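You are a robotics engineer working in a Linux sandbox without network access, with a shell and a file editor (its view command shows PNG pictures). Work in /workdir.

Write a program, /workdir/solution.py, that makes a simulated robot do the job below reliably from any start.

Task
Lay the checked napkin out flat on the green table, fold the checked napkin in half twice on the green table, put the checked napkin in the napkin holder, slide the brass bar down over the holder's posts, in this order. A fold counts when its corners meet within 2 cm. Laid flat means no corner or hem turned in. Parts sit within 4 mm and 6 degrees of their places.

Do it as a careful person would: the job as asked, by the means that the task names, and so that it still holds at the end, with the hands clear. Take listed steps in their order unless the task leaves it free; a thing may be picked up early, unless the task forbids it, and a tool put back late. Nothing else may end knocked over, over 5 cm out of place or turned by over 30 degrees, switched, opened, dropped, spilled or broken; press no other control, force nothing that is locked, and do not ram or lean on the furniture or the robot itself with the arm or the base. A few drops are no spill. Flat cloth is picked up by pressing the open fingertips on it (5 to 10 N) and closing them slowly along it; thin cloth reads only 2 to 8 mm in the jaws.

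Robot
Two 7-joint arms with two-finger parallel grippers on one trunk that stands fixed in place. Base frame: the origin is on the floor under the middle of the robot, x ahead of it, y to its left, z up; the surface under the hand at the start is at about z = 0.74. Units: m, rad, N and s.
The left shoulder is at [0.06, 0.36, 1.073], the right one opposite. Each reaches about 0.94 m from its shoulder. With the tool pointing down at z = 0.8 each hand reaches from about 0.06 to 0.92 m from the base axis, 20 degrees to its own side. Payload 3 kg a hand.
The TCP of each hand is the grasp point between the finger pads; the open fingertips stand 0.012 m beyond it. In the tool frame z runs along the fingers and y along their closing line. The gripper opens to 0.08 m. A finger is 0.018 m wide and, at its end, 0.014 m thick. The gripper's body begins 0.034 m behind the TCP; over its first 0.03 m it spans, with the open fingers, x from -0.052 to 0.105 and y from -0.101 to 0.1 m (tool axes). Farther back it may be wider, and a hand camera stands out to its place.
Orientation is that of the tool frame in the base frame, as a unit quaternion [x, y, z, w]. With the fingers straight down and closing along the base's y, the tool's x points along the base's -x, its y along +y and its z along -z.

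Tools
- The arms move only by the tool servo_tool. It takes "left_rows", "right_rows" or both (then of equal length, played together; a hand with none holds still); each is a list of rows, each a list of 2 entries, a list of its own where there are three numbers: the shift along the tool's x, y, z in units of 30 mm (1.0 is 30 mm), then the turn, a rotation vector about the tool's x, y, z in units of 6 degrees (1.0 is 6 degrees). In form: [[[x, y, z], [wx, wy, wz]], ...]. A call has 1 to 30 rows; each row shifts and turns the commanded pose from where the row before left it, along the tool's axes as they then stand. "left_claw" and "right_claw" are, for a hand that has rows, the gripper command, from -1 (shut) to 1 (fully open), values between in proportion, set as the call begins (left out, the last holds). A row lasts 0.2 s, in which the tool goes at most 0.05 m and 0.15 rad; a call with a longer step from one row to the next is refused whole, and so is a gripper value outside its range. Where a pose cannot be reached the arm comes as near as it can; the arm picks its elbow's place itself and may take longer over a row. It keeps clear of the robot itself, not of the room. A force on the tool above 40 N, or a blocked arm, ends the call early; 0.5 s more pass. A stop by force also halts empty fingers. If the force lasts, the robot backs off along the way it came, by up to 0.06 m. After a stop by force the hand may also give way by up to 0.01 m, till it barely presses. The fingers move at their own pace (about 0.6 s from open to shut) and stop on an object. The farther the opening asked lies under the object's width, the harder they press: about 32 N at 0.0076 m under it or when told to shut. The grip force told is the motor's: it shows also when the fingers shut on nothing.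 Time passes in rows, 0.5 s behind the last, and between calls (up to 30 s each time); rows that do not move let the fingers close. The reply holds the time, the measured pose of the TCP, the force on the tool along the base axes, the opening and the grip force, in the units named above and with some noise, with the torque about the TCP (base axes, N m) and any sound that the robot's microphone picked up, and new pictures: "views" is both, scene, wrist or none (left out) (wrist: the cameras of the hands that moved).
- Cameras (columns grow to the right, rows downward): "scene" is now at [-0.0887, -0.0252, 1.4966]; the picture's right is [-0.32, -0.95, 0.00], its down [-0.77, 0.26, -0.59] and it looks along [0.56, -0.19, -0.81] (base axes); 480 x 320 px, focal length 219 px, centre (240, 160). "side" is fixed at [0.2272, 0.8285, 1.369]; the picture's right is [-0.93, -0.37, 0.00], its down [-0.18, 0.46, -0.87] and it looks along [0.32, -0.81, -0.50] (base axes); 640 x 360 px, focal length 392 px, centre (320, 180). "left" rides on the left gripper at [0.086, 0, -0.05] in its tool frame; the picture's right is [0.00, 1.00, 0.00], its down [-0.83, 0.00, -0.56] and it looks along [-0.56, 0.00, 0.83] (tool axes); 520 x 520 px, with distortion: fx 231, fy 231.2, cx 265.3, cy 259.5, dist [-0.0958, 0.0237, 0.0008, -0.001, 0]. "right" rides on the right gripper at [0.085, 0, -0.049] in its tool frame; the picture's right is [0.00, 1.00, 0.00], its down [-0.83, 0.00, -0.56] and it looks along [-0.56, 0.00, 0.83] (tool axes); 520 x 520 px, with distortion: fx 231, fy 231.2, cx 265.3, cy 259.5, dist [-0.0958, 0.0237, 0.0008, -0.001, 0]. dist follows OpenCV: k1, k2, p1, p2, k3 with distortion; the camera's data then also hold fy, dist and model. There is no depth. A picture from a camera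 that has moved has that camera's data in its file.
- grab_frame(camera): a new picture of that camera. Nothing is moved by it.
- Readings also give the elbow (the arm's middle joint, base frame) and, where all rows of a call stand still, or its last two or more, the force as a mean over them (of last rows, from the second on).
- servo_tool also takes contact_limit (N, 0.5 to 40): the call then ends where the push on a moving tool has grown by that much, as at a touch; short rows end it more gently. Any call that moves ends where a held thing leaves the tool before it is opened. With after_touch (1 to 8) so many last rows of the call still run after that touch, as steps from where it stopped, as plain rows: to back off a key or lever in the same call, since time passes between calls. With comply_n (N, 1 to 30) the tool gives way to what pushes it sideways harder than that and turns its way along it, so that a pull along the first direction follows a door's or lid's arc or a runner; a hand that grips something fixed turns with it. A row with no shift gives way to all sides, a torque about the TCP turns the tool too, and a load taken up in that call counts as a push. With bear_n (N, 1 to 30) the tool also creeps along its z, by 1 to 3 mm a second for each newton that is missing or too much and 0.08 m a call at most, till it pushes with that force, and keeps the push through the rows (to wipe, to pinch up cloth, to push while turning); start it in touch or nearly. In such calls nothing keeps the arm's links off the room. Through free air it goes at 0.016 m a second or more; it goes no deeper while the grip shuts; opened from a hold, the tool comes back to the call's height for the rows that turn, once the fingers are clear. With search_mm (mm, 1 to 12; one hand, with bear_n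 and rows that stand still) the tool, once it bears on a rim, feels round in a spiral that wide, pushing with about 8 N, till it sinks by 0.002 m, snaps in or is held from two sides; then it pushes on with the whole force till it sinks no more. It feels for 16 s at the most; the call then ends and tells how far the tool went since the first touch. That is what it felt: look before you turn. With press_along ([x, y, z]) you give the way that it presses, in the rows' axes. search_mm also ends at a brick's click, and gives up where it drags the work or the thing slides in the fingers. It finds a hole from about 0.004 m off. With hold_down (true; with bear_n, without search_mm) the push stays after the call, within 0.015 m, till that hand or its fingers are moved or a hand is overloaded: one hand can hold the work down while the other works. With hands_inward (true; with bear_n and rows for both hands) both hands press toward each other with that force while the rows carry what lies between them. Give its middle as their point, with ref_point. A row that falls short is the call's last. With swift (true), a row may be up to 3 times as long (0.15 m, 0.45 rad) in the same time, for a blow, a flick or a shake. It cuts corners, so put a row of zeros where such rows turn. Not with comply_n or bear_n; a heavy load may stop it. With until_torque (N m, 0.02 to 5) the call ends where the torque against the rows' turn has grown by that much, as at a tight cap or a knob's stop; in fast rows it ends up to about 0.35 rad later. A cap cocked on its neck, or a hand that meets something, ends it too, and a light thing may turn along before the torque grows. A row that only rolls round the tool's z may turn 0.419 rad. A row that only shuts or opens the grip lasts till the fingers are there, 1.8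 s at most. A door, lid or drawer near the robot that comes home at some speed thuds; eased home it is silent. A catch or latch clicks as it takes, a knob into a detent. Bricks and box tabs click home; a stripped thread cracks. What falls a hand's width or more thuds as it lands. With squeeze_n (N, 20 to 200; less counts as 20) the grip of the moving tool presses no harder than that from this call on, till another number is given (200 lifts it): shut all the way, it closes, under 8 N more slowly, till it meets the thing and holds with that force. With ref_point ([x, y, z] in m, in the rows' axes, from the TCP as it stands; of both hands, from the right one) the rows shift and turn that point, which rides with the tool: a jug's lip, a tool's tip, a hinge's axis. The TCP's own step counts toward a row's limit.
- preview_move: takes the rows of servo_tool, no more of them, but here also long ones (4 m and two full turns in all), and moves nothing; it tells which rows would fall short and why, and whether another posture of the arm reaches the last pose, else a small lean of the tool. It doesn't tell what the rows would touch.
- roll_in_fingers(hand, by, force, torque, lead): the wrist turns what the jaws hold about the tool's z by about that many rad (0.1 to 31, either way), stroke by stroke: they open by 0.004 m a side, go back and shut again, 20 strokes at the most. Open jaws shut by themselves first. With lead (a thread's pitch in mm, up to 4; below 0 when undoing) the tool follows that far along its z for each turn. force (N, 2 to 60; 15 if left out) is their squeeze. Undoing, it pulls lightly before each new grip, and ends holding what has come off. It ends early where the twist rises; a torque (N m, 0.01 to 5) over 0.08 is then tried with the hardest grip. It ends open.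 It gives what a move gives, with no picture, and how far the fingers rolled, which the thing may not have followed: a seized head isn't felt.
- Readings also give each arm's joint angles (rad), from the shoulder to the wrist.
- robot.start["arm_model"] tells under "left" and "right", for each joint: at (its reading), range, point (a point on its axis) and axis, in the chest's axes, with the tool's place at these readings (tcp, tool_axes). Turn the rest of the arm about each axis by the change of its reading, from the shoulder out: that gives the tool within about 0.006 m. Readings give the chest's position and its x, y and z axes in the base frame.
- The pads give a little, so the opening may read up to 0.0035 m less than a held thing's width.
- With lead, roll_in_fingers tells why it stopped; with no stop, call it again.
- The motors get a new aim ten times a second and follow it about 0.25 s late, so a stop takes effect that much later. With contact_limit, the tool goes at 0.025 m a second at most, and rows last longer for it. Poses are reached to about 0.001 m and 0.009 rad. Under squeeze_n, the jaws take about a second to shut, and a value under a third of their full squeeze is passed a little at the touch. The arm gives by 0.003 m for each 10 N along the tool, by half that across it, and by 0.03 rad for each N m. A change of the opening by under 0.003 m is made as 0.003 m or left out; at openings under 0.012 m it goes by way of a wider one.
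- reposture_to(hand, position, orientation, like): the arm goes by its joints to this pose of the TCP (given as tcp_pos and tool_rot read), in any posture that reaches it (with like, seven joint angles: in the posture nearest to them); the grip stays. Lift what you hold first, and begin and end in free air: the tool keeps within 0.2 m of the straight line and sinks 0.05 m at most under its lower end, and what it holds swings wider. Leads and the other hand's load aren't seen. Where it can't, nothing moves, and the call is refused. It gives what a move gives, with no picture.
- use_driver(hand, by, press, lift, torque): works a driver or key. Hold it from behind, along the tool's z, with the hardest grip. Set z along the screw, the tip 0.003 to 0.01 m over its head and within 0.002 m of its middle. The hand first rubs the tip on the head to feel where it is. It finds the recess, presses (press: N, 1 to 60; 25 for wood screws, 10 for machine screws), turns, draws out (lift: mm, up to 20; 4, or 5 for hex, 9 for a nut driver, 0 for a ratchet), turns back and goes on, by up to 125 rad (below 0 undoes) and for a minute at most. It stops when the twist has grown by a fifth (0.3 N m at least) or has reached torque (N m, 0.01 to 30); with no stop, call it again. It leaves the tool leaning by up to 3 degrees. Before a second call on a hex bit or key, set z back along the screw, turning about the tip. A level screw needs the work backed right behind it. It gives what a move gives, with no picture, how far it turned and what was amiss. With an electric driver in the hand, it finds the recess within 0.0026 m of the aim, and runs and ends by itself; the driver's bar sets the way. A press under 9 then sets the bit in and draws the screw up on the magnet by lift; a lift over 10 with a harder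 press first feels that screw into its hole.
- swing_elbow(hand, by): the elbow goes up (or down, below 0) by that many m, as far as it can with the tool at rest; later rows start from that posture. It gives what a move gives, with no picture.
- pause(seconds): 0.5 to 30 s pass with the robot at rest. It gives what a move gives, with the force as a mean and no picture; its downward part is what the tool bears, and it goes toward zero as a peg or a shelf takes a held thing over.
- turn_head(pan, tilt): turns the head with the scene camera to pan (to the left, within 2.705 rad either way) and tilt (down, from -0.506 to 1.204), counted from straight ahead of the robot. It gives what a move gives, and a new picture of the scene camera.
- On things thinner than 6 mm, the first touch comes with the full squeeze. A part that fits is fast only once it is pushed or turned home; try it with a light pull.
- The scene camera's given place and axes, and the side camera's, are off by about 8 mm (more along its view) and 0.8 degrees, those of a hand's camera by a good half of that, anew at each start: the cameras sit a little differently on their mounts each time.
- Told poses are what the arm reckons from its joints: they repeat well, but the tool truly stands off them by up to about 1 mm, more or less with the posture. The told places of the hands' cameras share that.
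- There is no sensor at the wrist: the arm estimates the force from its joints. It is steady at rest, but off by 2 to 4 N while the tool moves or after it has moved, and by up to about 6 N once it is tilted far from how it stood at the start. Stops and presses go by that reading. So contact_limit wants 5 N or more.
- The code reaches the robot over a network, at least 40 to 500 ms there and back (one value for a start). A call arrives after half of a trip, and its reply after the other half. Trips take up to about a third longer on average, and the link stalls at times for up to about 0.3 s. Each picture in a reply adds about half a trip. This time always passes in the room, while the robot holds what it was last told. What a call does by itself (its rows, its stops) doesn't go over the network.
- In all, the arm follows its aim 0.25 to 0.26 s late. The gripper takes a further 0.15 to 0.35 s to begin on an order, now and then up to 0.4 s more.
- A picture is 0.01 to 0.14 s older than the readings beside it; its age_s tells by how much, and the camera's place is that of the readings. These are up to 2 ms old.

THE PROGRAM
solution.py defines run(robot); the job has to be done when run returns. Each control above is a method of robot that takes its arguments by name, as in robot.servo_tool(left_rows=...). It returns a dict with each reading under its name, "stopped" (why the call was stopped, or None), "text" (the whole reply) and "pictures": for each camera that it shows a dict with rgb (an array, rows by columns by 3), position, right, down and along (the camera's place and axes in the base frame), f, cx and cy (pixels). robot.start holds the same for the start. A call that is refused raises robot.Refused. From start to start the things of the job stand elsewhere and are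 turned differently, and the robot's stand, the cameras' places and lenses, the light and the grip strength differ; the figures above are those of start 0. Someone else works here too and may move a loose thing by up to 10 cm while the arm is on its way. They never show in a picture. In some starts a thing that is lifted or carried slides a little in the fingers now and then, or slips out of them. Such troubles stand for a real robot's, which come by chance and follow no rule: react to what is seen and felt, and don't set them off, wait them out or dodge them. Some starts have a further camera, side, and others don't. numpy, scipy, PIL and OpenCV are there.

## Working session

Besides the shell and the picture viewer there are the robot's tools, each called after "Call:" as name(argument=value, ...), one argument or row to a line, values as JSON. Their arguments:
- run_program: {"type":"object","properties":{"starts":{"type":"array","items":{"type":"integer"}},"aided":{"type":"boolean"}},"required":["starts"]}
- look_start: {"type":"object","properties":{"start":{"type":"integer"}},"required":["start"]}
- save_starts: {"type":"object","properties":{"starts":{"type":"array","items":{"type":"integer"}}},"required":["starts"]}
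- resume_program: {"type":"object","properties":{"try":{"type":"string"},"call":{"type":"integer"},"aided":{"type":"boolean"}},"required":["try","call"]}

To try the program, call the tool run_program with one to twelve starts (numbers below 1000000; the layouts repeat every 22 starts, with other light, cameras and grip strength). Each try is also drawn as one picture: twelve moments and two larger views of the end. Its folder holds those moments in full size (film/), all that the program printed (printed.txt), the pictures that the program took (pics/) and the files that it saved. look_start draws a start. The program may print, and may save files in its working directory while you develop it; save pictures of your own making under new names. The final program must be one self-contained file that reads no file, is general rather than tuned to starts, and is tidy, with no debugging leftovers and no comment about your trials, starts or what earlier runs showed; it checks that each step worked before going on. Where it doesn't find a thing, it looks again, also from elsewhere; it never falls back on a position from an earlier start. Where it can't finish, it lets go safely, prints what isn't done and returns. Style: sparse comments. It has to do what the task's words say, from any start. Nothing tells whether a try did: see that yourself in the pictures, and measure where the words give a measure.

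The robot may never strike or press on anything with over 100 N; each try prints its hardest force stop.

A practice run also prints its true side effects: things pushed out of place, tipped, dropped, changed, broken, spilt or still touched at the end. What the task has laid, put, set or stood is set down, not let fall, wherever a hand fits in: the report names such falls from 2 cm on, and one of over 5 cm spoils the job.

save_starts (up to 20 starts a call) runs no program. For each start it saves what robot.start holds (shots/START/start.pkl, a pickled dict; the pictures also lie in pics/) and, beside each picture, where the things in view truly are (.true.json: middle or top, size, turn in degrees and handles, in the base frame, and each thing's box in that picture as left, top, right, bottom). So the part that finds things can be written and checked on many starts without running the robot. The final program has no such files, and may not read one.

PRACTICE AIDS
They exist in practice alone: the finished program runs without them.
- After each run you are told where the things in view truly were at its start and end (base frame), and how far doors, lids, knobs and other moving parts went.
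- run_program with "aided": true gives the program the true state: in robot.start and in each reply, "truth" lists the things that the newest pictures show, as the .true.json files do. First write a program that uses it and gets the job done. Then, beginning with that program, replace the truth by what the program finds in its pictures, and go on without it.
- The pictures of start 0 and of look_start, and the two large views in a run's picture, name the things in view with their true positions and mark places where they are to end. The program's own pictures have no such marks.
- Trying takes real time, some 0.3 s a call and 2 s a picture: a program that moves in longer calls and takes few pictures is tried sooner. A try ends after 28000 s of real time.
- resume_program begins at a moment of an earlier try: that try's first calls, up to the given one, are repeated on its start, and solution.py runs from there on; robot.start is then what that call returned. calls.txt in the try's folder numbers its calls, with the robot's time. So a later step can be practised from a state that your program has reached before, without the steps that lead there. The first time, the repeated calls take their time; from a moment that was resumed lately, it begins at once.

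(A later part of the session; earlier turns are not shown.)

```bash
cd /workdir; cp -r src src_129; wc -l src/*; cat src/job.py
```

```text
  175 src/base.py
  448 src/cloth.py
    5 src/guard.py
   31 src/hands.py
  298 src/job.py
  127 src/parts.py
  132 src/shape.py
  173 src/station.py
  115 src/vis.py
    3 src/x1.py
   67 src/x2.py
   36 src/x3.py
   34 src/x4.py
   20 src/xgrip.py
   58 src/xlib.py
   45 src/xpinch.py
 1767 total


# How far inside the edge the outer and the inner finger stand: at the strip's end, and at the crease of the second fold.
END, OVERHANG = (-0.004, 0.051), 0.032


class Job(Flattening):
    def __init__(self, robot):
        super().__init__(robot)
        self.done = 0

    def midline_grips(self, shape):
        """Grips near both ends of the line that halves the napkin across the track."""
        corners, ends = self.corners(shape), []
        for near, far, sense in zip(corners[:2], corners[:1:-1], (-1, 1)):
            along = unit(far - near)
            inward = sense * left_of(along)
            a, b = (shape.inside(p + 0.035 * inward, way, 0) for p, way in ((near, along), (far, -along)))
            middle, count = shape.halfway(a, b)
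            log('   halfway %.1f count %.2f len %.3f' % ((middle - (a + b) / 2) @ along * 1000, count, norm(b - a)))  #dev
            middle = middle if abs(count - SIDE / CHECK) < 0.8 else (a + b) / 2
            ends.append(shape.inside(middle - 0.02 * inward, inward, 0) + 0.035 * inward)
        grips = self.double_grip(ends)
        draw(shape, [], 'mid', ends)  #dev
        return grips if self.reachable(grips) else None

    def fold_along_middle(self, grips):
        """Pinches the napkin up along its middle, so that its halves hang together, and lays them down."""
        if not self.pinch(grips, gaps=(0.045,), force=14):
            return False
        way = ((0, 0.19), (0.03, 0.155), (0.09, 0.11), (0.17, 0.06), (0.22, 0.035), (0.25, 0.022), (0.27, 0.013))
        up = grips["left"][0], 0.19, heading(self.chord())
        stations = self.first_fitting([[up] + [(self.track(top - s, 0.04), z, ACROSS) for s, z in way] for top in (0.42, 0.4, 0.38, 0.35)])
        self.carry(stations[:2], 0.03)
        self.bot.call("pause", seconds=1)
        self.lay(self.abreast(stations[2:]), 0.02)
        self.napkin = stations[-1][0] + self.chord() / 2 + 0.07 * U
        self.let_go(HANDS, 0.04)
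        self.released, self.trailing = [], U
        return True

    def is_folded(self, shape, length):
        """Tells whether the outline is half a napkin wide and this long, with no layer standing out."""
        short, long = map(norm, shape.sides())
        log('folded?', '%.4f %.4f fill %.3f' % (short, long, shape.area / short / long)); gaps(self.bot, 'FOLDED', False); draw(shape, [], 'folded'); keep(self.bot, shape.view, 'folded')  #dev
        return (0.155 < short < SIDE / 2 + 0.015 and length - 0.02 < long < length + 0.017
                and shape.area > 0.88 * short * long and shape.is_smooth())

    def shove(self, hand, shape, crease, goal, turn):
        """Slides the folded napkin's middle to the goal and turns it, with the fingertips in line with its crease."""
        middle = shape.box().mean(0)
        self.go(self.alone(hand))
        rot = tool(either_way(hand, (middle + goal) / 2, crease + turn / 2) - turn / 2)
        self.stroke({hand: (middle, rot)}, 0.08, goal - middle, turn)
        self.napkin = goal

    def end_grips(self, shape):
        """Grips across the strip's near end, a place on that end before each, and the direction along the strip."""
        left, right = self.corners(shape)[:2]
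        across = unit(right - left)
        along = left_of(across)
        edge = [shape.inside(p, along, 0) for p in (left + 0.022 * across, right - 0.016 * across)]
        grips = self.double_grip([p + np.mean(END) * along for p in edge], slide=np.ptp(END) / 2 * along)
        draw(shape, [], 'end', edge)  #dev
        return self.reachable(grips) and (grips, edge, along)

    def fold_over(self, shape, grips, edge, along):
        """Pushes the strip's near end against the inner fingers, so that both layers rise in one loop, and lays it on the far end."""
        if not self.pinch(grips, np.arange(np.ptp(END), 0.012, -0.012), DEV.get('force2', 16), along):
            return False
        DEV['at']('up')  #dev
        bot, across = self.bot, heading(self.chord())
        chord = np.mean([shape.inside(p + SIDE * along, -along, 0) - p for p in edge], 0) + DEV.get('bias', 0.014) * left_of(along)
        along, half, held = unit(chord), norm(chord) / 2, END[1]
        top, end = half - held - 0.015, 2 * half - held + 0.002
        way = ((held + 0.045, 0.05), (half - 0.02, top), (half + 0.02, top), (end - 0.035, 0.05), (end, 0.012))
        self.lay(self.abreast([(edge[0] + s * along, z, across) for s, z in way]), 0.02)
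        self.napkin = np.mean(edge, 0) + 0.75 * chord
        self.let_go(HANDS, 0.03)
        gaps(bot, 'loose'); DEV['at']('loose')  #dev
        self.smooth({hand: (bot.tips(hand)[:2] - 0.03 * along, bot.rot(hand)) for hand in HANDS}, along)
        return True

    def fold_strip(self):
        """Slides the strip to where both hands reach both its ends, and folds it. Tells whether that was done."""
        bearing = heading(self.in_holder(0.113, -0.125) - SHOULDER["left"]) - 3.5
        place, axis = SHOULDER["left"] + 0.87 * towards(bearing), bearing + 85
        for _ in range(7):
            shape = self.survey()
            if not self.is_folded(shape, SIDE):
                break
            crease = heading(shape.sides()[1])
            turn = wrap(axis - crease - 45, 180) + 45
            log('   off', 1000 * (shape.box().mean(0) - place), turn)  #dev
            grips = abs(turn) < 4 and norm(shape.box().mean(0) - place) < 0.016 and self.end_grips(shape)
            if not grips:
                self.shove("right", shape, crease, place, turn)
                self.trailing = -W
            elif self.fold_over(shape, *grips):
                return True
        return False

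    def fold_twice(self):
        self.done = 0
        grips = self.flatten(self.midline_grips)
        self.done = 1
        return self.fold_along_middle(grips) and self.fold_strip()

    def stow(self, facing):
        """Slides the napkin, whose last fold faces this way, out over the table's left end and takes it from there."""
        self.find_holder()
        for _ in range(10):
            shape = self.survey()
            if not self.is_folded(shape, SIDE / 2):
                return False
            self.done = 2
            middle, facing = shape.box().mean(0), facing + wrap(heading(shape.sides()[1]) - facing, 90)
            (x, y), turn = self.holder_xy(middle), float(np.clip(wrap(90 - facing), -90, 90))
            if y < -0.06 or abs(turn) > 8:
                goal = self.in_holder(0.25, 0 if x > 0.22 else min(y, -0.28))
                self.shove("right" if y < 0.06 else "left", shape, facing + 90, goal, turn)
                facing += turn
                continue
            edge = np.array([self.in_holder(0.225, 0)[0], table_edge(shape.view, self.in_holder(0.26, 0.17), Y)[1]])
            depth = norm(shape.inside(middle + SIDE / 4 * towards(facing), -towards(facing), 0) - middle)
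            log('   end %.4f depth %.4f turn %.1f' % (edge[1], depth, turn))  #dev
            self.shove("left", shape, facing + 90, edge + (OVERHANG - depth) * Y, turn)
            if self.clamp(edge) and self.bring():
                return self.lies_in_holder()
        return False

    def clamp(self, edge):
        """Grips the fold that stands out over this place on the table's left end, with one finger above it and one below."""
        bot, rot = self.bot, tool(0, -80 * Y)
        p = xyz(edge + 0.005 * Y, TABLE + 0.004) - rot.apply(0.012 * UP)
        way = [(p + xyz(s * Y, z), tool(0, -lean * Y)) for s, z, lean in ((0.02, 0.16, 40), (0.06, 0.06, 80), (0.045, 0, 80))]
        bot.move({"left": way}, **claws(["left"], 0.08))
        DEV['at']('before')  #dev
        if bot.move({"left": (p, rot)}, step=0.008, contact_limit=8):
            for opening in (0.05, 0.025, 0):
                bot.jaws(["left"], opening)
        DEV['at']('shut')  #dev
        st(bot, 'clamped')  #dev
        if not 0.0008 < bot.gap("left") < 0.02:
            bot.jaws(["left"], 0.08)
            bot.move({"left": way[::-1]}, step=0.02)
            return False
        way = [(p + xyz(-s * Y, z), tool(0, -lean * Y)) for s, z, lean in ((0, 0.02, 70), (0.01, 0.06, 45), (0.04, 0.125, 15), (0.11, 0.19, 0))]
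        bot.move({"left": way}, step=0.015, turn=5)
        return self.holds(["left"])

    def bring(self):
        """Draws what hangs from the left hand in over the holder's far wall, which combs its layers straight, and lays it down."""
        bot, ahead, way = self.bot, towards(self.holder[1] + 90), []
        for x, z, lean in ((0.2, 0.165, 0), (0.17, 0.138, 0), (0.08, 0.135, 0), (0.05, 0.11, 8), (0.01, 0.075, 18), (-0.035, 0.035, 27), (-0.06, 0.014, 30)):
            rot = tool(self.holder[1] - 180, -lean * ahead)
            way.append((tip_at(self.in_holder(x, 0), FLOOR + z, rot), rot))
        bot.move({"left": way[0]}, step=0.025)
        DEV['at']('hang')  #dev
        self.napkin = bot.pos("left")[:2]
        if not self.holds(["left"]):
            return False
        self.lay({"left": way[1:]}, 0.015)
        DEV['at']('laid')  #dev
        bot.jaws(["left"], 0.016)
        bot.shift(["left"], xyz(0.012 * ahead, 0.002), xyz(0.03 * ahead, 0.016), xyz(0.04 * ahead, 0.07), step=0.008)
        DEV['at']('free')  #dev
        self.napkin = self.in_holder(0, 0)
        return True

    def lies_in_holder(self):
        """Tells whether the napkin's checks form a smooth square between the holder's walls."""
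        self.look_again()
        shape = self.outline(self.holder[0][:2], 0.32)
        keep(self.bot, shape.view, 'in'); corners(self.bot); gaps(self.bot, 'STOWED', False); draw(shape, [], 'in')  #dev
        if not shape.found:
            return False
        short, long = map(norm, shape.sides())
        farthest = max(abs(self.holder_xy(xy)).max() for xy in shape.line)
        log('in? %.3f %.3f %.3f' % (short, long, farthest))  #dev
        return short > 0.147 and long < 0.18 and farthest < INSIDE + 0.004 and shape.is_smooth()

    def bar_in_hand(self, view, expected):
        """The pose of the bar's top face in the tool's axes, measured near the expected one; None if it isn't there."""
        p, rot = self.bot.pos("right"), self.bot.rot("right")
        pose = self.bot.gap("right") > 0.02 and find_held_bar(view, p + rot.apply(expected[0]), rot * expected[1])
        keep(self.bot, view, 'held'); pose and log('   INHAND', 1000 * (rot.inv().apply(pose[0] - p) - expected[0]), (expected[1].inv() * rot.inv() * pose[1]).as_rotvec(degrees=True), miss(self.bot, 'brass bar', (pose[0], heading(pose[1].apply([1, 0, 0])))), self.bot.gap('right'))  #dev
        return pose and (rot.inv().apply(pose[0] - p), rot.inv() * pose[1])

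    def draw_bar_back(self, shift):
        """Slides the bar away from the holder, with the fingertips on its top."""
        bot, (top, angle) = self.bot, self.bar
        rot = tool(either_way("right", top, angle))
        bot.move(self.arcs({"right": (tip_at(top, top[2] + 0.015, rot), rot)}), **claws(["right"], 0.06))
        if not bot.shift(["right"], -0.022 * UP, step=0.005, contact_limit=6):
            bot.shift(["right"], 0 * UP, 0 * UP, shift, step=0.004, bear_n=12)
        st(bot, 'bar drawn')  #dev
        bot.shift(["right"], 0.05 * UP)

    def take_bar(self):
        """Grasps the bar so that the hand's camera sees one of its holes, and gives its pose in the hand, or None."""
        bot, (top, angle) = self.bot, self.bar
        rot = tool(angle, -16 * towards(angle))
        p = tip_at(top[:2] - 0.028 * towards(angle), top[2] - 0.012, rot)
        bot.move(self.arcs({"right": (p + 0.025 * UP, rot)}), **claws(["right"], 0.042))
        bot.move({"right": (p, rot)}, step=0.005, contact_limit=8)
        held = None
        if norm(bot.pos("right") - p) < 0.005:
            bot.jaws(["right"], 0)
            held = rot.inv().apply(top - bot.pos("right")), rot.inv() * level(angle)
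            post_in_hole = norm(top[:2] - POST * towards(angle) - self.in_holder(0, -POST)) < 0.01
            held = held if post_in_hole else self.bar_in_hand(bot.view("right"), held)
        st(bot, 'bar taken')  #dev
        return held

    def bar_to(self, held, xy, z, angle):
        """The hand's pose that puts the top face of the held bar there."""
        rot = level(angle) * held[1].inv()
        return xyz(xy, z) - rot.apply(held[0]), rot

    def thread_bar(self, taken):
        """Slides the held bar down over the posts, or else puts it back where it lay."""
        bot, above, (home, angle) = self.bot, POST_TOP + 0.024, self.bar
        stations = [(home, above + 0.025, angle), (self.holder[0], above + 0.025, self.holder[1])]
        if self.holder_xy(home)[0] < -0.12 and abs(angle - self.holder[1]) < 25:
            low = ((-0.05, SEATED + 0.012), (-0.035, above + 0.004), (0, above + 0.004))
            stations = [(home, SEATED + 0.012, angle)] + [(self.in_holder(x, 0), z, self.holder[1]) for x, z in low]
        way = [self.bar_to(taken, *station) for station in stations]
        bot.move({"right": way}, step=0.025, turn=4)
        for x, y in ((0, 0), (0, 0), (0, 0.002), (0, -0.002), (0.002, 0), (-0.002, 0)):
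            view = bot.view("right")
            held = self.bar_in_hand(view, taken)
            pos, rot, agrees = HOLDER.fit(view, self.holder[0], level(self.holder[1]), LYING)
            log('   holder %.2f' % agrees.mean(), miss(bot, 'napkin holder', (pos, heading(rot.apply([1, 0, 0])))))  #dev
            if not held or agrees.mean() < 0.3:
                break
            self.holder = pos, heading(rot.apply([1, 0, 0]))
            hover, seat = (self.bar_to(held, self.in_holder(x, y), z, self.holder[1]) for z in (above, SEATED - 0.002))
            if not bot.move({"right": hover}, step=0.005, turn=2, contact_limit=9):
                continue
            log('   hover', x, y, bar_off(bot))  #dev
            bot.move({"right": seat}, step=0.005, contact_limit=9)
            st(bot, 'bar down')  #dev
            if bot.pos("right")[2] < seat[0][2] + 0.01 or bot.gap("right") < 0.02:
                return
            bot.move({"right": (hover[0] + 0.02 * UP, None)}, step=0.01)
        if bot.gap("right") > 0.02:
            bot.move({"right": way[::-1]}, step=0.02, turn=4)
            bot.move({"right": self.bar_to(taken, home, home[2] - 0.003, angle)}, step=0.005, contact_limit=8)

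    def seat_bar(self):
        for _ in range(12):
            self.find_holder()
            self.find_bar()
            (x, y), z = self.holder_xy(self.bar[0]), self.bar[0][2]
            if abs(x) < 0.006 and abs(y) < 0.008 and z < SEATED + 0.008 and abs(self.bar[1] - self.holder[1]) < 2.5:
                return
            if z < RIM and 0.113 < abs(x) < 0.156:
                self.draw_bar_back(xyz(self.in_holder(0.165 * np.sign(x), y) - self.bar[0][:2], 0))
                continue
            held = self.take_bar()
            if held:
                self.thread_bar(held)
            self.let_go(["right"], 0.042)
        raise Failed("the bar did not go over the posts")

    def work(self):
        self.find_layout()
        while not DEV['bar'] and not (self.fold_twice() and self.stow(heading(-U))):  #dev=while not (self.fold_twice() and self.stow(heading(-U))):
            if self.moves_left <= 0:
                raise Failed("the folds did not hold")
            self.moves_left -= 1
            self.look_again()
        self.done = 3
        self.seat_bar()
        self.done = 4

    def withdraw(self):
        """Sets down whatever the hands hold and takes them clear."""
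        bot = self.bot
        for hand in HANDS:
            if 0.0008 < bot.gap(hand) < 0.03:
                bot.move({hand: (xyz(bot.pos(hand), TABLE + 0.016), None)}, step=0.005, contact_limit=8)
                self.let_go([hand], 0.05)
        bot.move({hand: (xyz(bot.pos(hand), max(bot.pos(hand)[2], TABLE + 0.2)), None) for hand in HANDS})


STEPS = ("laying the napkin flat", "folding it twice", "putting it in the holder", "sliding the bar over the posts")


def run(robot):
    job = Job(robot)
    try:
        job.work()
    except (Failed, robot.Refused) as trouble:
        print(f"Stopped: {trouble}. Not done: {', '.join(STEPS[job.done:])}.")
    job.withdraw()
    log('END', job.done, 'real %.0f' % (time.time() - T0), 't %.0f' % job.bot.s['t'])  #dev
```

```bash
cd /workdir; cat src/cloth.py
```

```text
# Farther out, the left wrist would have to lean so much that it met the holder's post, or its camera the table.
LOW_REACH = 0.837


class Cloth(Station):
    """The ways to handle cloth. Grips give, for each hand, the fingertips' place and the rotation."""

    def __init__(self, robot):
        super().__init__(robot)
        self.missed, self.unloaded = [], {}

    def grip(self, hand, xy, yaw, partner=None, slide=0):
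        """The grip at this place, or None if the hand can't set both fingertips down there and then slide so far."""
        rot = stance(hand, xyz(xy, self.surface(xy) + 0.012), yaw, partner)
        if xy[0] < self.front + 0.02 or abs(rot.apply([0, 1, 0])[2]) > 0.03 or norm(yaw_lean(rot)[1]) > 28:
            return None
        return (np.array(xy), rot) if self.is_clear([(tip_at(p, self.surface(xy), rot), rot) for p in (xy, xy + slide)]) else None

    def single_grip(self, xy, closing, hand="right"):
        yaw = either_way(hand, xy, closing)
        return self.grip(hand, xy, yaw) or self.grip(hand, xy, comfortable(hand, xy, yaw + 180))

    def double_grip(self, ends, shape=None, slide=0, slack=0):
        """Grips at both ends that close across the line between them, within slack degrees, with the cameras facing apart
        where they can. Given the outline, they may shift a little to get a hold."""
        chord = heading(ends[1] - ends[0])
        if not -135 < chord < -20 or norm(ends[1] - SHOULDER["right"]) < 0.39:
            return None
        grips = {}
        for hand, end, other, yaws in zip(HANDS, ends, ends[::-1], ((chord, chord - 180), (chord + 180, chord))):
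            for yaw in (comfortable(hand, end, yaw + off) for off in sorted(range(-slack, slack + 1, 15), key=abs) for yaw in yaws):
                if not grips.get(hand) and abs(wrap(yaw - chord, 180)) < slack + 5 and self.grip(hand, end, yaw, other, slide):
                    grips[hand] = self.grip(hand, shape.bite(end, yaw + 90) if shape else end, yaw, other)
            if not grips.get(hand):
                return None
        return grips if not shape or norm(grips["left"][0] - grips["right"][0]) > 0.16 else None

    def over(self, grips, *heights):
        return {hand: [(tip_at(xy, self.surface(xy) + z, rot), rot) for z in heights] for hand, (xy, rot) in grips.items()}

    def approach(self, grips):
        return self.arcs({hand: way[0] for hand, way in self.over(grips, 0.06).items()})

    def reachable(self, grips):
        return bool(grips) and self.fits({hand: self.approach(grips)[hand] + way for hand, way in self.over(grips, 0.004).items()})

    def touch(self, grips, opening, force):
        arrived = self.bot.move(self.approach(grips), **claws(grips, opening))
        if arrived:
            self.bot.move(self.over(grips, 0.02, 0.011), step=0.03)
            self.press(grips, force)
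        return arrived

    def press(self, grips, force):
        """Sets the fingertips on the cloth with this force."""
        bot = self.bot
        bot.move(self.over(grips, 0.0075))
        self.unloaded = {hand: bot.roll(hand) for hand in grips}
        bot.move({hand: (bot.pos(hand) - (0.005 + 0.00025 * force) * UP, None) for hand in grips}, step=0.003)
        self.balance(grips, force, 7)

    def balance(self, hands, force, tries):
        """Makes each hand press with this force, and rolls it until both its fingers bear alike."""
        bot = self.bot
        _, rolls = 0, {}  #dev
        for _ in range(tries):
            rolls = {hand: bot.roll(hand) - self.unloaded[hand] for hand in hands}
            if all(abs(force - bot.force(hand)[2]) < 1 + 0.1 * force and abs(rolls[hand]) < 0.0012 for hand in hands):
                break
            self.unloaded = {hand: bot.roll(hand) for hand in hands}
            bot.move({hand: (bot.pos(hand) + self.sink(hand, force), bot.rot(hand) * Rot.from_rotvec([-rolls[hand], 0, 0]))
                      for hand in hands}, step=0.002)
        st(bot, 'touch%d %s %s' % (_, *(np.array([1000 * x for x in v]).round(0) for v in (map(bot.roll, hands), rolls.values()))))  #dev

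    def holds(self, hands, least=0.0008):
        return all(self.bot.gap(hand) > least for hand in hands)

    def pinch(self, grips, gaps=(BITE,), force=12, anchor=(0, 0), least=0.0008):
        """Gathers cloth between the fingertips, closing through these gaps, and lifts it a little.
        With an anchor, a level direction, the finger on that side stays put while the other one comes to it."""
        bot, anchor = self.bot, xyz(anchor, 0)
        if not self.touch(grips, gaps[0], force):
            self.missed += [xy for xy, _ in grips.values()]
            return False
        for wider, gap in zip(gaps, [*gaps[1:], 0]):
            shifts = np.outer((0.3, 0.7, 1, 1) if anchor.any() else [0], anchor) * (wider - max(gap, 0.004)) / 2
            if not bot.shift(grips, *shifts, **claws(grips, gap)):
                bot.move({hand: (bot.pos(hand) + self.sink(hand, force), None) for hand in grips})
            if gap:
                self.balance(grips, force, 3)
            DEV['each'](bot, gap)  #dev
        for _ in range(3):
            if any(bot.gap(hand) > 0.008 for hand in grips):
                bot.jaws(grips, 0)
        st(bot, 'shut')  #dev
        held = self.holds(grips, least)
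        bot.shift(grips, held * (0.03 * UP + 0.02 * anchor), step=0.01)
        st(bot, 'lift')  #dev
        if held and self.holds(grips):
            self.missed = []
            return True
        log('MISS')  #dev
        self.missed += [xy for hand, (xy, _) in grips.items() if not self.holds([hand], least)]
        bot.move(self.over(grips, 0.006), step=0.01)
        self.let_go(grips, gaps[0])
        return False

    def let_go(self, hands, opening=0.07, away=(0, 0)):
        self.bot.jaws(hands, opening)
        self.bot.shift(hands, xyz(away, 0) * 0.015 + 0.01 * UP, xyz(away, 0) * 0.03 + 0.05 * UP, step=0.02)

    def stroke(self, grips, opening, shift, turn=0):
        """Presses the fingertips on the cloth and slides it over the table."""
        bot = self.bot
        if self.touch(grips, opening, 10):
            self.napkin = self.napkin + shift / 2
            goals = {hand: (bot.pos(hand) + xyz(shift, 0), level(turn) * bot.rot(hand)) for hand in grips}
            if not bot.move(goals, step=0.02, turn=6):
                bot.move({hand: [(xyz(bot.pos(hand), p[2] + 0.001), None), (p + 0.001 * UP, rot)] for hand, (p, rot) in goals.items()},
                         step=0.012, turn=4)
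            st(bot, 'stroked')  #dev
            DEV['at']('stroked')  #dev
            bot.shift(grips, 0.05 * UP, step=0.025)

    def sink(self, hand, force):
        """The shift that makes the hand press with this force."""
        return -np.clip(0.00025 * (force - self.bot.force(hand)[2]), -0.004, 0.004) * UP

    def smooth(self, grips, way):
        """Sets the shut fingertips down and opens them: one holds the cloth, while the other strokes it this way."""
        bot = self.bot
        grips = {hand: (xy, tipped(2 * way) * rot) for hand, (xy, rot) in grips.items()}
        if not bot.move(self.approach(grips), **claws(grips, 0.004)):
            return
        bot.move(self.over(grips, 0.02, 0.012), step=0.012)
        self.press(grips, 6)
        for opening in np.linspace(0.004, 0.08, 5)[1:]:
            bot.move({hand: [(bot.pos(hand) + self.sink(hand, 6) + xyz(0.0095 * part * way, 0), None) for part in (0.3, 0.7, 1, 1)]
                      for hand in grips}, **claws(grips, opening))
        st(self.bot, 'smoothed')  #dev
        bot.shift(grips, 0.05 * UP)

    def chord(self):
        return (self.bot.tips("right") - self.bot.tips("left"))[:2]

    def abreast(self, stations):
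        """Ways for both hands through stations: the left fingertips' place and height, the heading to the right ones,
        and perhaps a lean."""
        ways = {hand: [] for hand in HANDS}
        for left, z, across, *lean in stations:
            ends = left, left + norm(self.chord()) * towards(across)
            for hand, xy, other in zip(HANDS, ends, ends[::-1]):
                yaw = yaw_lean(self.bot.rot(hand))[0] + across - heading(self.chord())
                rot = tipped(*lean) * stance(hand, xyz(xy, TABLE + z + 0.012), comfortable(hand, xy, yaw), other)
                ways[hand].append((tip_at(xy, TABLE + z, rot), rot))
        return ways

    def carry(self, stations, step):
        return self.bot.move(self.abreast(stations), step=step)

    def lay(self, ways, step):
        """Goes down these ways; after a stop it still goes on to their ends, so that nothing is let go from high up."""
        if not self.bot.move(ways, step=step):
            self.bot.move({hand: way[-1] for hand, way in ways.items()}, step=step)
        st(self.bot, 'laid')  #dev

    def first_fitting(self, plans):
        """The first of these lists of stations that both hands can go through, or else the last, which is the most modest."""
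        within = (plan for plan in plans if all(z > 0.05 or norm(xy - SHOULDER["left"]) < LOW_REACH for xy, z, *_ in plan))
        return next((plan for plan in within if self.fits(self.abreast(plan))), plans[-1])


class Flattening(Cloth):
    """Opens the napkin step by step: by one tip while no hem shows, then by the ends of a hem."""

    def __init__(self, robot):
        super().__init__(robot)
        self.moves_left = 80
        self.moves_left = DEV['moves']  #dev
        self.shape, self.released, self.trailing = None, [], np.zeros(2)

    def doubt(self, xy):
        return sum(norm(xy - other) < 0.015 for other in self.missed)

    def corners(self, shape):
        """Near left, near right, far right and far left."""
        return shape.corners(-U - W)

    def best_tip(self, hand, shape, tips):
        """The most promising grip for this hand alone, with the score of its tip, or None."""
        options = []
        middle = [dict(at=shape.centre - 0.045 * towards(a), inward=towards(a), score=-1) for a in (0, 45, 90, 135)]
        for tip in tips + middle:
            closing = heading(tip["inward"])
            grip = self.single_grip(shape.bite(tip["at"] + 0.045 * tip["inward"], closing), closing, hand)
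            if grip:
                cramped = max(0.43 - norm(grip[0] - SHOULDER[hand]), 0)
                worth = tip["score"] + 3 * norm(tip["at"] - shape.centre) - 0.5 * self.doubt(grip[0]) - 5 * cramped
                options.append((worth - 0.7 * tip.get("held", 0), grip, tip["score"]))
        return max(options, key=lambda option: option[0])[1:] if options else None

    def trail(self, shape, tips):
        """Lifts the napkin by one tip and lays it down trailing, with its lowest corner on the track.
        What only the left hand reaches, it brings to the track."""
        bot, way, tail = self.bot, towards(-68), self.track(0.19, 0.015)
        hand = "right" if self.best_tip("right", shape, tips) else "left"
        if not self.best_tip(hand, shape, tips):
            raise Failed("the napkin lies out of reach")
        grip, score = self.best_tip(hand, shape, tips)
        draw(shape, tips, 'trail', [grip[0]])  #dev
        self.go(self.alone(hand))
        if not self.pinch({hand: grip}):
            return
        stations = ((-0.12, 0.47), (0.01, 0.37), (0.26, 0.09), (0.35, 0.03), (0.39, 0.017))
        stations = stations if hand == "right" else ((-0.05, 0.47), (0.04, 0.35), (0.04, 0.04))
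        poses = [(p, stance(hand, p, 25 if hand == "right" else ACROSS)) for p in (xyz(tail + s * way, TABLE + z) for s, z in stations)]
        bot.move({hand: [(bot.pos(hand) + (0.2 if shape.centre[1] < tail[1] else 0.35) * UP, None), poses[0]]})
        self.lay({hand: poses[1:]}, 0.035)
        self.released, self.trailing = [(bot.pos(hand)[:2], score)], np.zeros(2)
        self.let_go([hand], away=way)
        self.napkin = tail + 0.2 * way

    def pairs(self, shape, tips, insets, diagonals=False):
        """Ways to hold the napkin in two hands, the most promising first; insets are the grips' distances from a hem."""
        offers = []
        for a, b, odds in shape.hems(tips):
            along = unit(b["at"] - a["at"])
            odds -= (1.5 if shape.share > 0.6 else 0.5) * (left_of(along) @ self.trailing)
            offers.append((a, b, odds, [(0.024, inset) for inset in insets]))
        for a, b in itertools.combinations(tips if diagonals else [], 2):
            if norm(b["at"] - a["at"]) > 0.32:
                offers.append((a, b, 2 * (a["score"] + b["score"]) + 10 * min(norm(b["at"] - a["at"]), 0.4) - 7.5, [(0.04, 0)]))
        pairs = []
        for a, b, odds, places in sorted(offers, key=lambda offer: -offer[2])[:8]:
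            along = unit(b["at"] - a["at"])
            for short, inset in places:
                ends = [(tip["at"] + short * sense * along + inset * left_of(along), tip["score"]) for tip, sense in ((a, 1), (b, -1))]
                ends, scores = zip(*sorted(ends, key=lambda end: end[0] @ towards(-75)))
                grips = self.double_grip(ends, shape, slack=30)
                if grips:
                    odds -= 1.5 * sum(self.doubt(xy) for xy, _ in grips.values())
                    break
            pairs.append(dict(odds=odds, ends=ends, scores=scores, grips=grips, hem=inset > 0, body=1 if (ends[1] - ends[0]) @ along > 0 else -1))
        return sorted(pairs, key=lambda pair: -pair["odds"] - 1.2 * bool(pair["grips"]))

    def raise_taut(self, height, most):
        """Lifts what both hands hold and draws the right hand away until it is taut."""
        bot, left, clear = self.bot, self.bot.tips("left")[:2], self.track(0.2, 0)
        self.carry([(left + 0.3 * (clear - left), 0.4 * height, heading(self.chord())), (clear, height, ACROSS)], 0.045)
        out = xyz(unit(self.chord()), 0)
        if most > norm(self.chord()) and self.holds(HANDS):
            if not bot.shift(["right"], out * (most - norm(self.chord())), step=0.01, contact_limit=6):
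                bot.shift(["right"], -0.01 * out)
        log('   span %.3f' % norm(self.chord()))  #dev

    def spread(self, pair, opened, body):
        """Hangs the napkin between both hands and lays it down, trailing toward the far end (body 1) or the near end (-1)."""
        draw(self.shape, self.shape.tips(), ('diag' if not pair['hem'] else 'near' if pair['body'] > 0 else 'far') + ('O' if opened else 'F' if body != pair['body'] else '') + '%.1f' % pair['odds'], [g[0] for g in pair['grips'].values()])  #dev
        if not self.pinch(pair["grips"], (0.045 if opened else BITE,)):
            return False
        height = 0.29 if opened else 0.35
        self.raise_taut(height, 0.32 if opened else 0.41)
        way = ((0, height, 0), (0.025, height - 0.035, 0))
        if opened:
            way += DEV.get('way', ((0.21, 0.09, 12), (0.315, 0.07, 25), (0.285, 0.035, 22), (0.272, 0.013, 8)))
        else:
            way += ((0.27, 0.085, 0), (0.35, 0.04, 0), (0.41, 0.025, 0), (0.44, 0.008, 0))
        spans = (0.01, 0.44), (0.01, 0.42), (0.04, 0.44), (0.01, 0.395), (0.05, 0.41), (0.01, 0.37), (0.04, 0.37), (0.09, 0.36)
        plans = [[(self.track(np.interp(s, (0, 0.44), span[::-body]), across), max(z, low), ACROSS, -body * lean * U) for s, z, lean in way]
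                 for span in spans for low in (0, 0.025) for across in (0.04, 0.055, 0.032, 0.024)]
        stations = self.first_fitting(plans)
        log('   stations', stations[0][0], stations[-1][0])  #dev
        self.carry(stations[:1], 0.035)
        DEV['at']('hang')  #dev
        self.lay(self.abreast(stations[1:]), 0.025)
        DEV['at']('laid')  #dev
        self.released = [(self.bot.pos(hand)[:2], score) for hand, score in zip(HANDS, pair["scores"])]
        self.let_go(HANDS, 0.06, away=body * U if opened else -body * U)
        self.trailing = body * U
        self.napkin = stations[-1][0] + 0.14 * W + 0.08 * body * U
        return True

    def on_hem(self, way, *shares):
        """Places at these shares of the length, from the left, of the hem that lies this way along the track."""
        corners = self.corners(self.shape)
        left, right = corners[:2] if way @ U < 0 else corners[:1:-1]
        return [self.shape.inside(left + share * (right - left), -way, 0) for share in shares]

    def drag(self, way):
        """Draws a hem on with both hands, if they reach."""
        ends = [xy + 0.005 * way for xy in self.on_hem(way, 0.11, 0.83)]
        for length, aside in ((0.11, 0), (0.11, 0.02), (0.095, 0), (0.095, 0.02), (0.095, 0.035), (0.08, 0.02)):
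            shift = length * way - aside * W
            goals = self.double_grip([xy + shift for xy in ends], slide=-shift, slack=15)
            grips = goals and {hand: (xy - shift, rot) for hand, (xy, rot) in goals.items()}
            if self.reachable(goals) and self.reachable(grips):
                draw(self.shape, [], 'drag', ends); log('   drag', length, aside)  #dev
                self.stroke(grips, 0.004, shift)
                return True
        return False

    def pull(self, xy, shift, closing, opening):
        """Draws the napkin on with the right hand alone, and tells whether it reaches."""
        grip = self.single_grip(xy, closing)
        draw(self.shape, [], 'pull', [xy, xy + shift])  #dev
        if not grip or not self.single_grip(xy + shift, closing):
            return False
        self.go(self.alone("right"))
        self.stroke({"right": grip}, opening, shift)
        return True

    def brush(self):
        """Strokes the blunt corners outward, which opens those that are turned over on top."""
        shape = self.shape
        for corner, sharp in zip(shape.box(), shape.sharp(shape.box(), 0.035)):
            out = unit(corner - shape.box().mean(0))
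            edge = shape.inside(corner, -out, 0)
            grip = self.single_grip(edge - (min(norm(corner - edge), 0.04) + 0.025) * out, heading(out))
            if not sharp and grip and self.single_grip(grip[0] + 0.04 * out, heading(out)):
                draw(shape, shape.tips(), 'brush', [grip[0]])  #dev
                self.smooth({"right": grip}, out)

    def even_out(self):
        """The moves after spreading: the leading hem is drawn on, which pulls out the pleat that the grips have left,
        and the trailing hem is drawn back; a long way back unrolls what is tucked under at the leading one."""
        way, self.released = -self.trailing, []
        for first in (True, False):
            if self.shape.share < (0.58 if first else 0.8):
                return
            if self.drag(way):
                yield
            elif first:
                self.pull(self.on_hem(way, 0.1)[0] + 0.005 * way, 0.1 * way, heading(way), 0.004)
                yield
                left, right = self.on_hem(way, 0.1, 0.9)
                self.pull(right + 0.005 * way, np.clip((left - right) @ way, 0.04, 0.12) * way, heading(way), 0.004)
                yield
            again = first and not self.is_unfolded(self.shape)
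            if self.shape.share > 0.8:
                self.pull(self.on_hem(-way, 0.5)[0] + 0.002 * way, -(0.14 if again else 0.06) * way, ACROSS, 0.08)
                yield
            if self.shape.share > 0.9 and not all(self.shape.sharp(self.corners(self.shape))):
                self.brush()
                yield
            if not again:
                return

    def turn_over(self):
        """Lays the napkin on its other face, so that what was tucked under comes on top."""
        for pair in self.pairs(self.shape, self.shape.tips(), [0.04])[:3]:
            if self.reachable(pair["grips"]):
                return self.spread(pair, False, -pair["body"])
        return False

    def fetch(self, shape, pair):
        """Draws the napkin over the table by one end of the pair, until both hands can reach the pair."""
        for distance, i, turn in itertools.product(np.arange(0.04, 0.3, 0.03), (0, 1), (0, -20, 20, -40, 40, -60, 60, -80, 80)):
            xy, other = pair["ends"][i], pair["ends"][1 - i]
            out, axle = heading(xy - shape.centre), xy + 1.33 * (shape.centre - xy)
            goal = xy + distance * towards(out + turn)
            swing = wrap(heading(goal - axle) - out)
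            follower = goal + norm(other - xy) * towards(heading(other - xy) + swing)
            if not (-0.01 < (goal - self.near) @ W < 0.04 and 0.05 < (goal - self.near) @ U < 0.36
                    and -115 < heading(follower - goal) < -35 and self.double_grip([goal, follower])):
                continue
            closing = heading(other - xy) + 90
            grip = self.single_grip(shape.bite(xy, closing), closing)
            if not grip or self.doubt(grip[0]):
                continue
            draw(shape, [], 'fetch%.1f' % pair['odds'], [*pair['ends'], goal])  #dev
            way = unit(goal - xy)
            if shape.share > 0.7 and self.pull(shape.inside(xy + 0.06 * way, -way, 0) + 0.002 * way, goal - xy, heading(way), 0.004):
                self.released = []
            elif self.pinch({"right": grip}):
                rot = tool(comfortable("right", goal, yaw_lean(grip[1])[0] + swing))
                self.lay(self.over({"right": (goal, rot)}, 0.015, 0.006), 0.02)
                self.released, self.trailing = [(goal, pair["scores"][i])], np.zeros(2)
                self.let_go(["right"], away=unit(goal - axle))
                self.napkin = shape.centre + goal - xy
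            return True
        return False

    def is_unfolded(self, shape):
        """Tells whether all checks show along all four hems."""
        corners, counts = self.corners(shape), []
        for a, b in zip(corners, np.roll(corners, -1, 0)):
            along = unit(b - a)
            counts.append(shape.halfway(*(shape.inside(p + 0.03 * left_of(along), way, 0) for p, way in ((a, along), (b, -along))))[1])
        log('   counts', np.array(counts))  #dev
        return min(counts) > SIDE / CHECK - 0.5

    def is_flat(self, shape):
        corners = self.corners(shape)
        sides = np.linalg.norm(corners - np.roll(corners, 1, 0), axis=1)
        diagonals = np.linalg.norm(corners[:2] - corners[2:], axis=1)
        if shape.share > 0.9: log('flat?', sides, diagonals, '%.3f' % shape.share, shape.sharp(corners))  #dev
        return shape.share > 0.965 and sides.min() > 0.305 and diagonals.min() > 0.441 and all(shape.sharp(corners)) and self.is_unfolded(shape)

    def moves(self):
        """Makes one move each time it is resumed; self.shape is the outline at that time."""
        stale, best, flawed = 0, 0, 0
        while True:
            shape, tips = self.shape, self.shape.tips()
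            for xy, score in self.released if tips else ():
                tip = min(tips, key=lambda tip: norm(tip["at"] - xy) - 0.3 * norm(tip["at"] - shape.centre))
                tip.update(score=max(tip["score"], 0.8 * score), held=True)
            if shape.share > best + 0.08:
                stale, best = min(stale, 1), shape.share
            opened, spread = shape.share > 0.55, False
            least = (-3.5 if stale < 7 and flawed < 2 else 9) if opened else (-3, -2.5, -1.5, 0, 9)[min(stale, 4)]
            for pair in self.pairs(shape, tips, (0.057, 0.07, 0.04) if opened else (0.04,), not stale and shape.share < 0.62)[:5]:
                log('pair %.1f' % pair['odds'], pair['hem'], pair['body'], *pair['ends'], bool(pair['grips']))  #dev
                if pair["odds"] < least:
                    continue
                if self.reachable(pair["grips"]):
                    opened &= pair["hem"]
                    spread = self.spread(pair, opened, pair["body"] if opened else -1)
                elif pair["odds"] < -1 or not self.fetch(shape, pair):
                    continue
                stale += 1
                break
            else:
                self.trail(shape, tips)
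                stale, best, flawed = 0, 0, 0
            yield
            if spread and opened:
                yield from self.even_out()
                flawed += self.shape.share > 0.88
                if self.shape.share > 0.88 and flawed == 1 and self.turn_over():
                    yield

    def flatten(self, usable):
        """Goes on until the napkin lies flat and usable gives something for its outline, which is then returned."""
        moves = self.moves()
        while True:
            self.shape = self.survey()
            log('SURVEY', self.moves_left, 'share %.3f' % self.shape.share)  #dev
            result = self.is_flat(self.shape) and usable(self.shape)
            if result:
                draw(self.shape, self.shape.tips(), 'FLAT')  #dev
                return result
            if not self.moves_left or time.time() - T0 > DEV['real']: draw(self.shape, self.shape.tips(), 'end'); self.moves_left = 0  #dev
            if self.moves_left <= 0:
                raise Failed("the napkin did not come to lie flat")
            self.moves_left -= 1
            next(moves)
```

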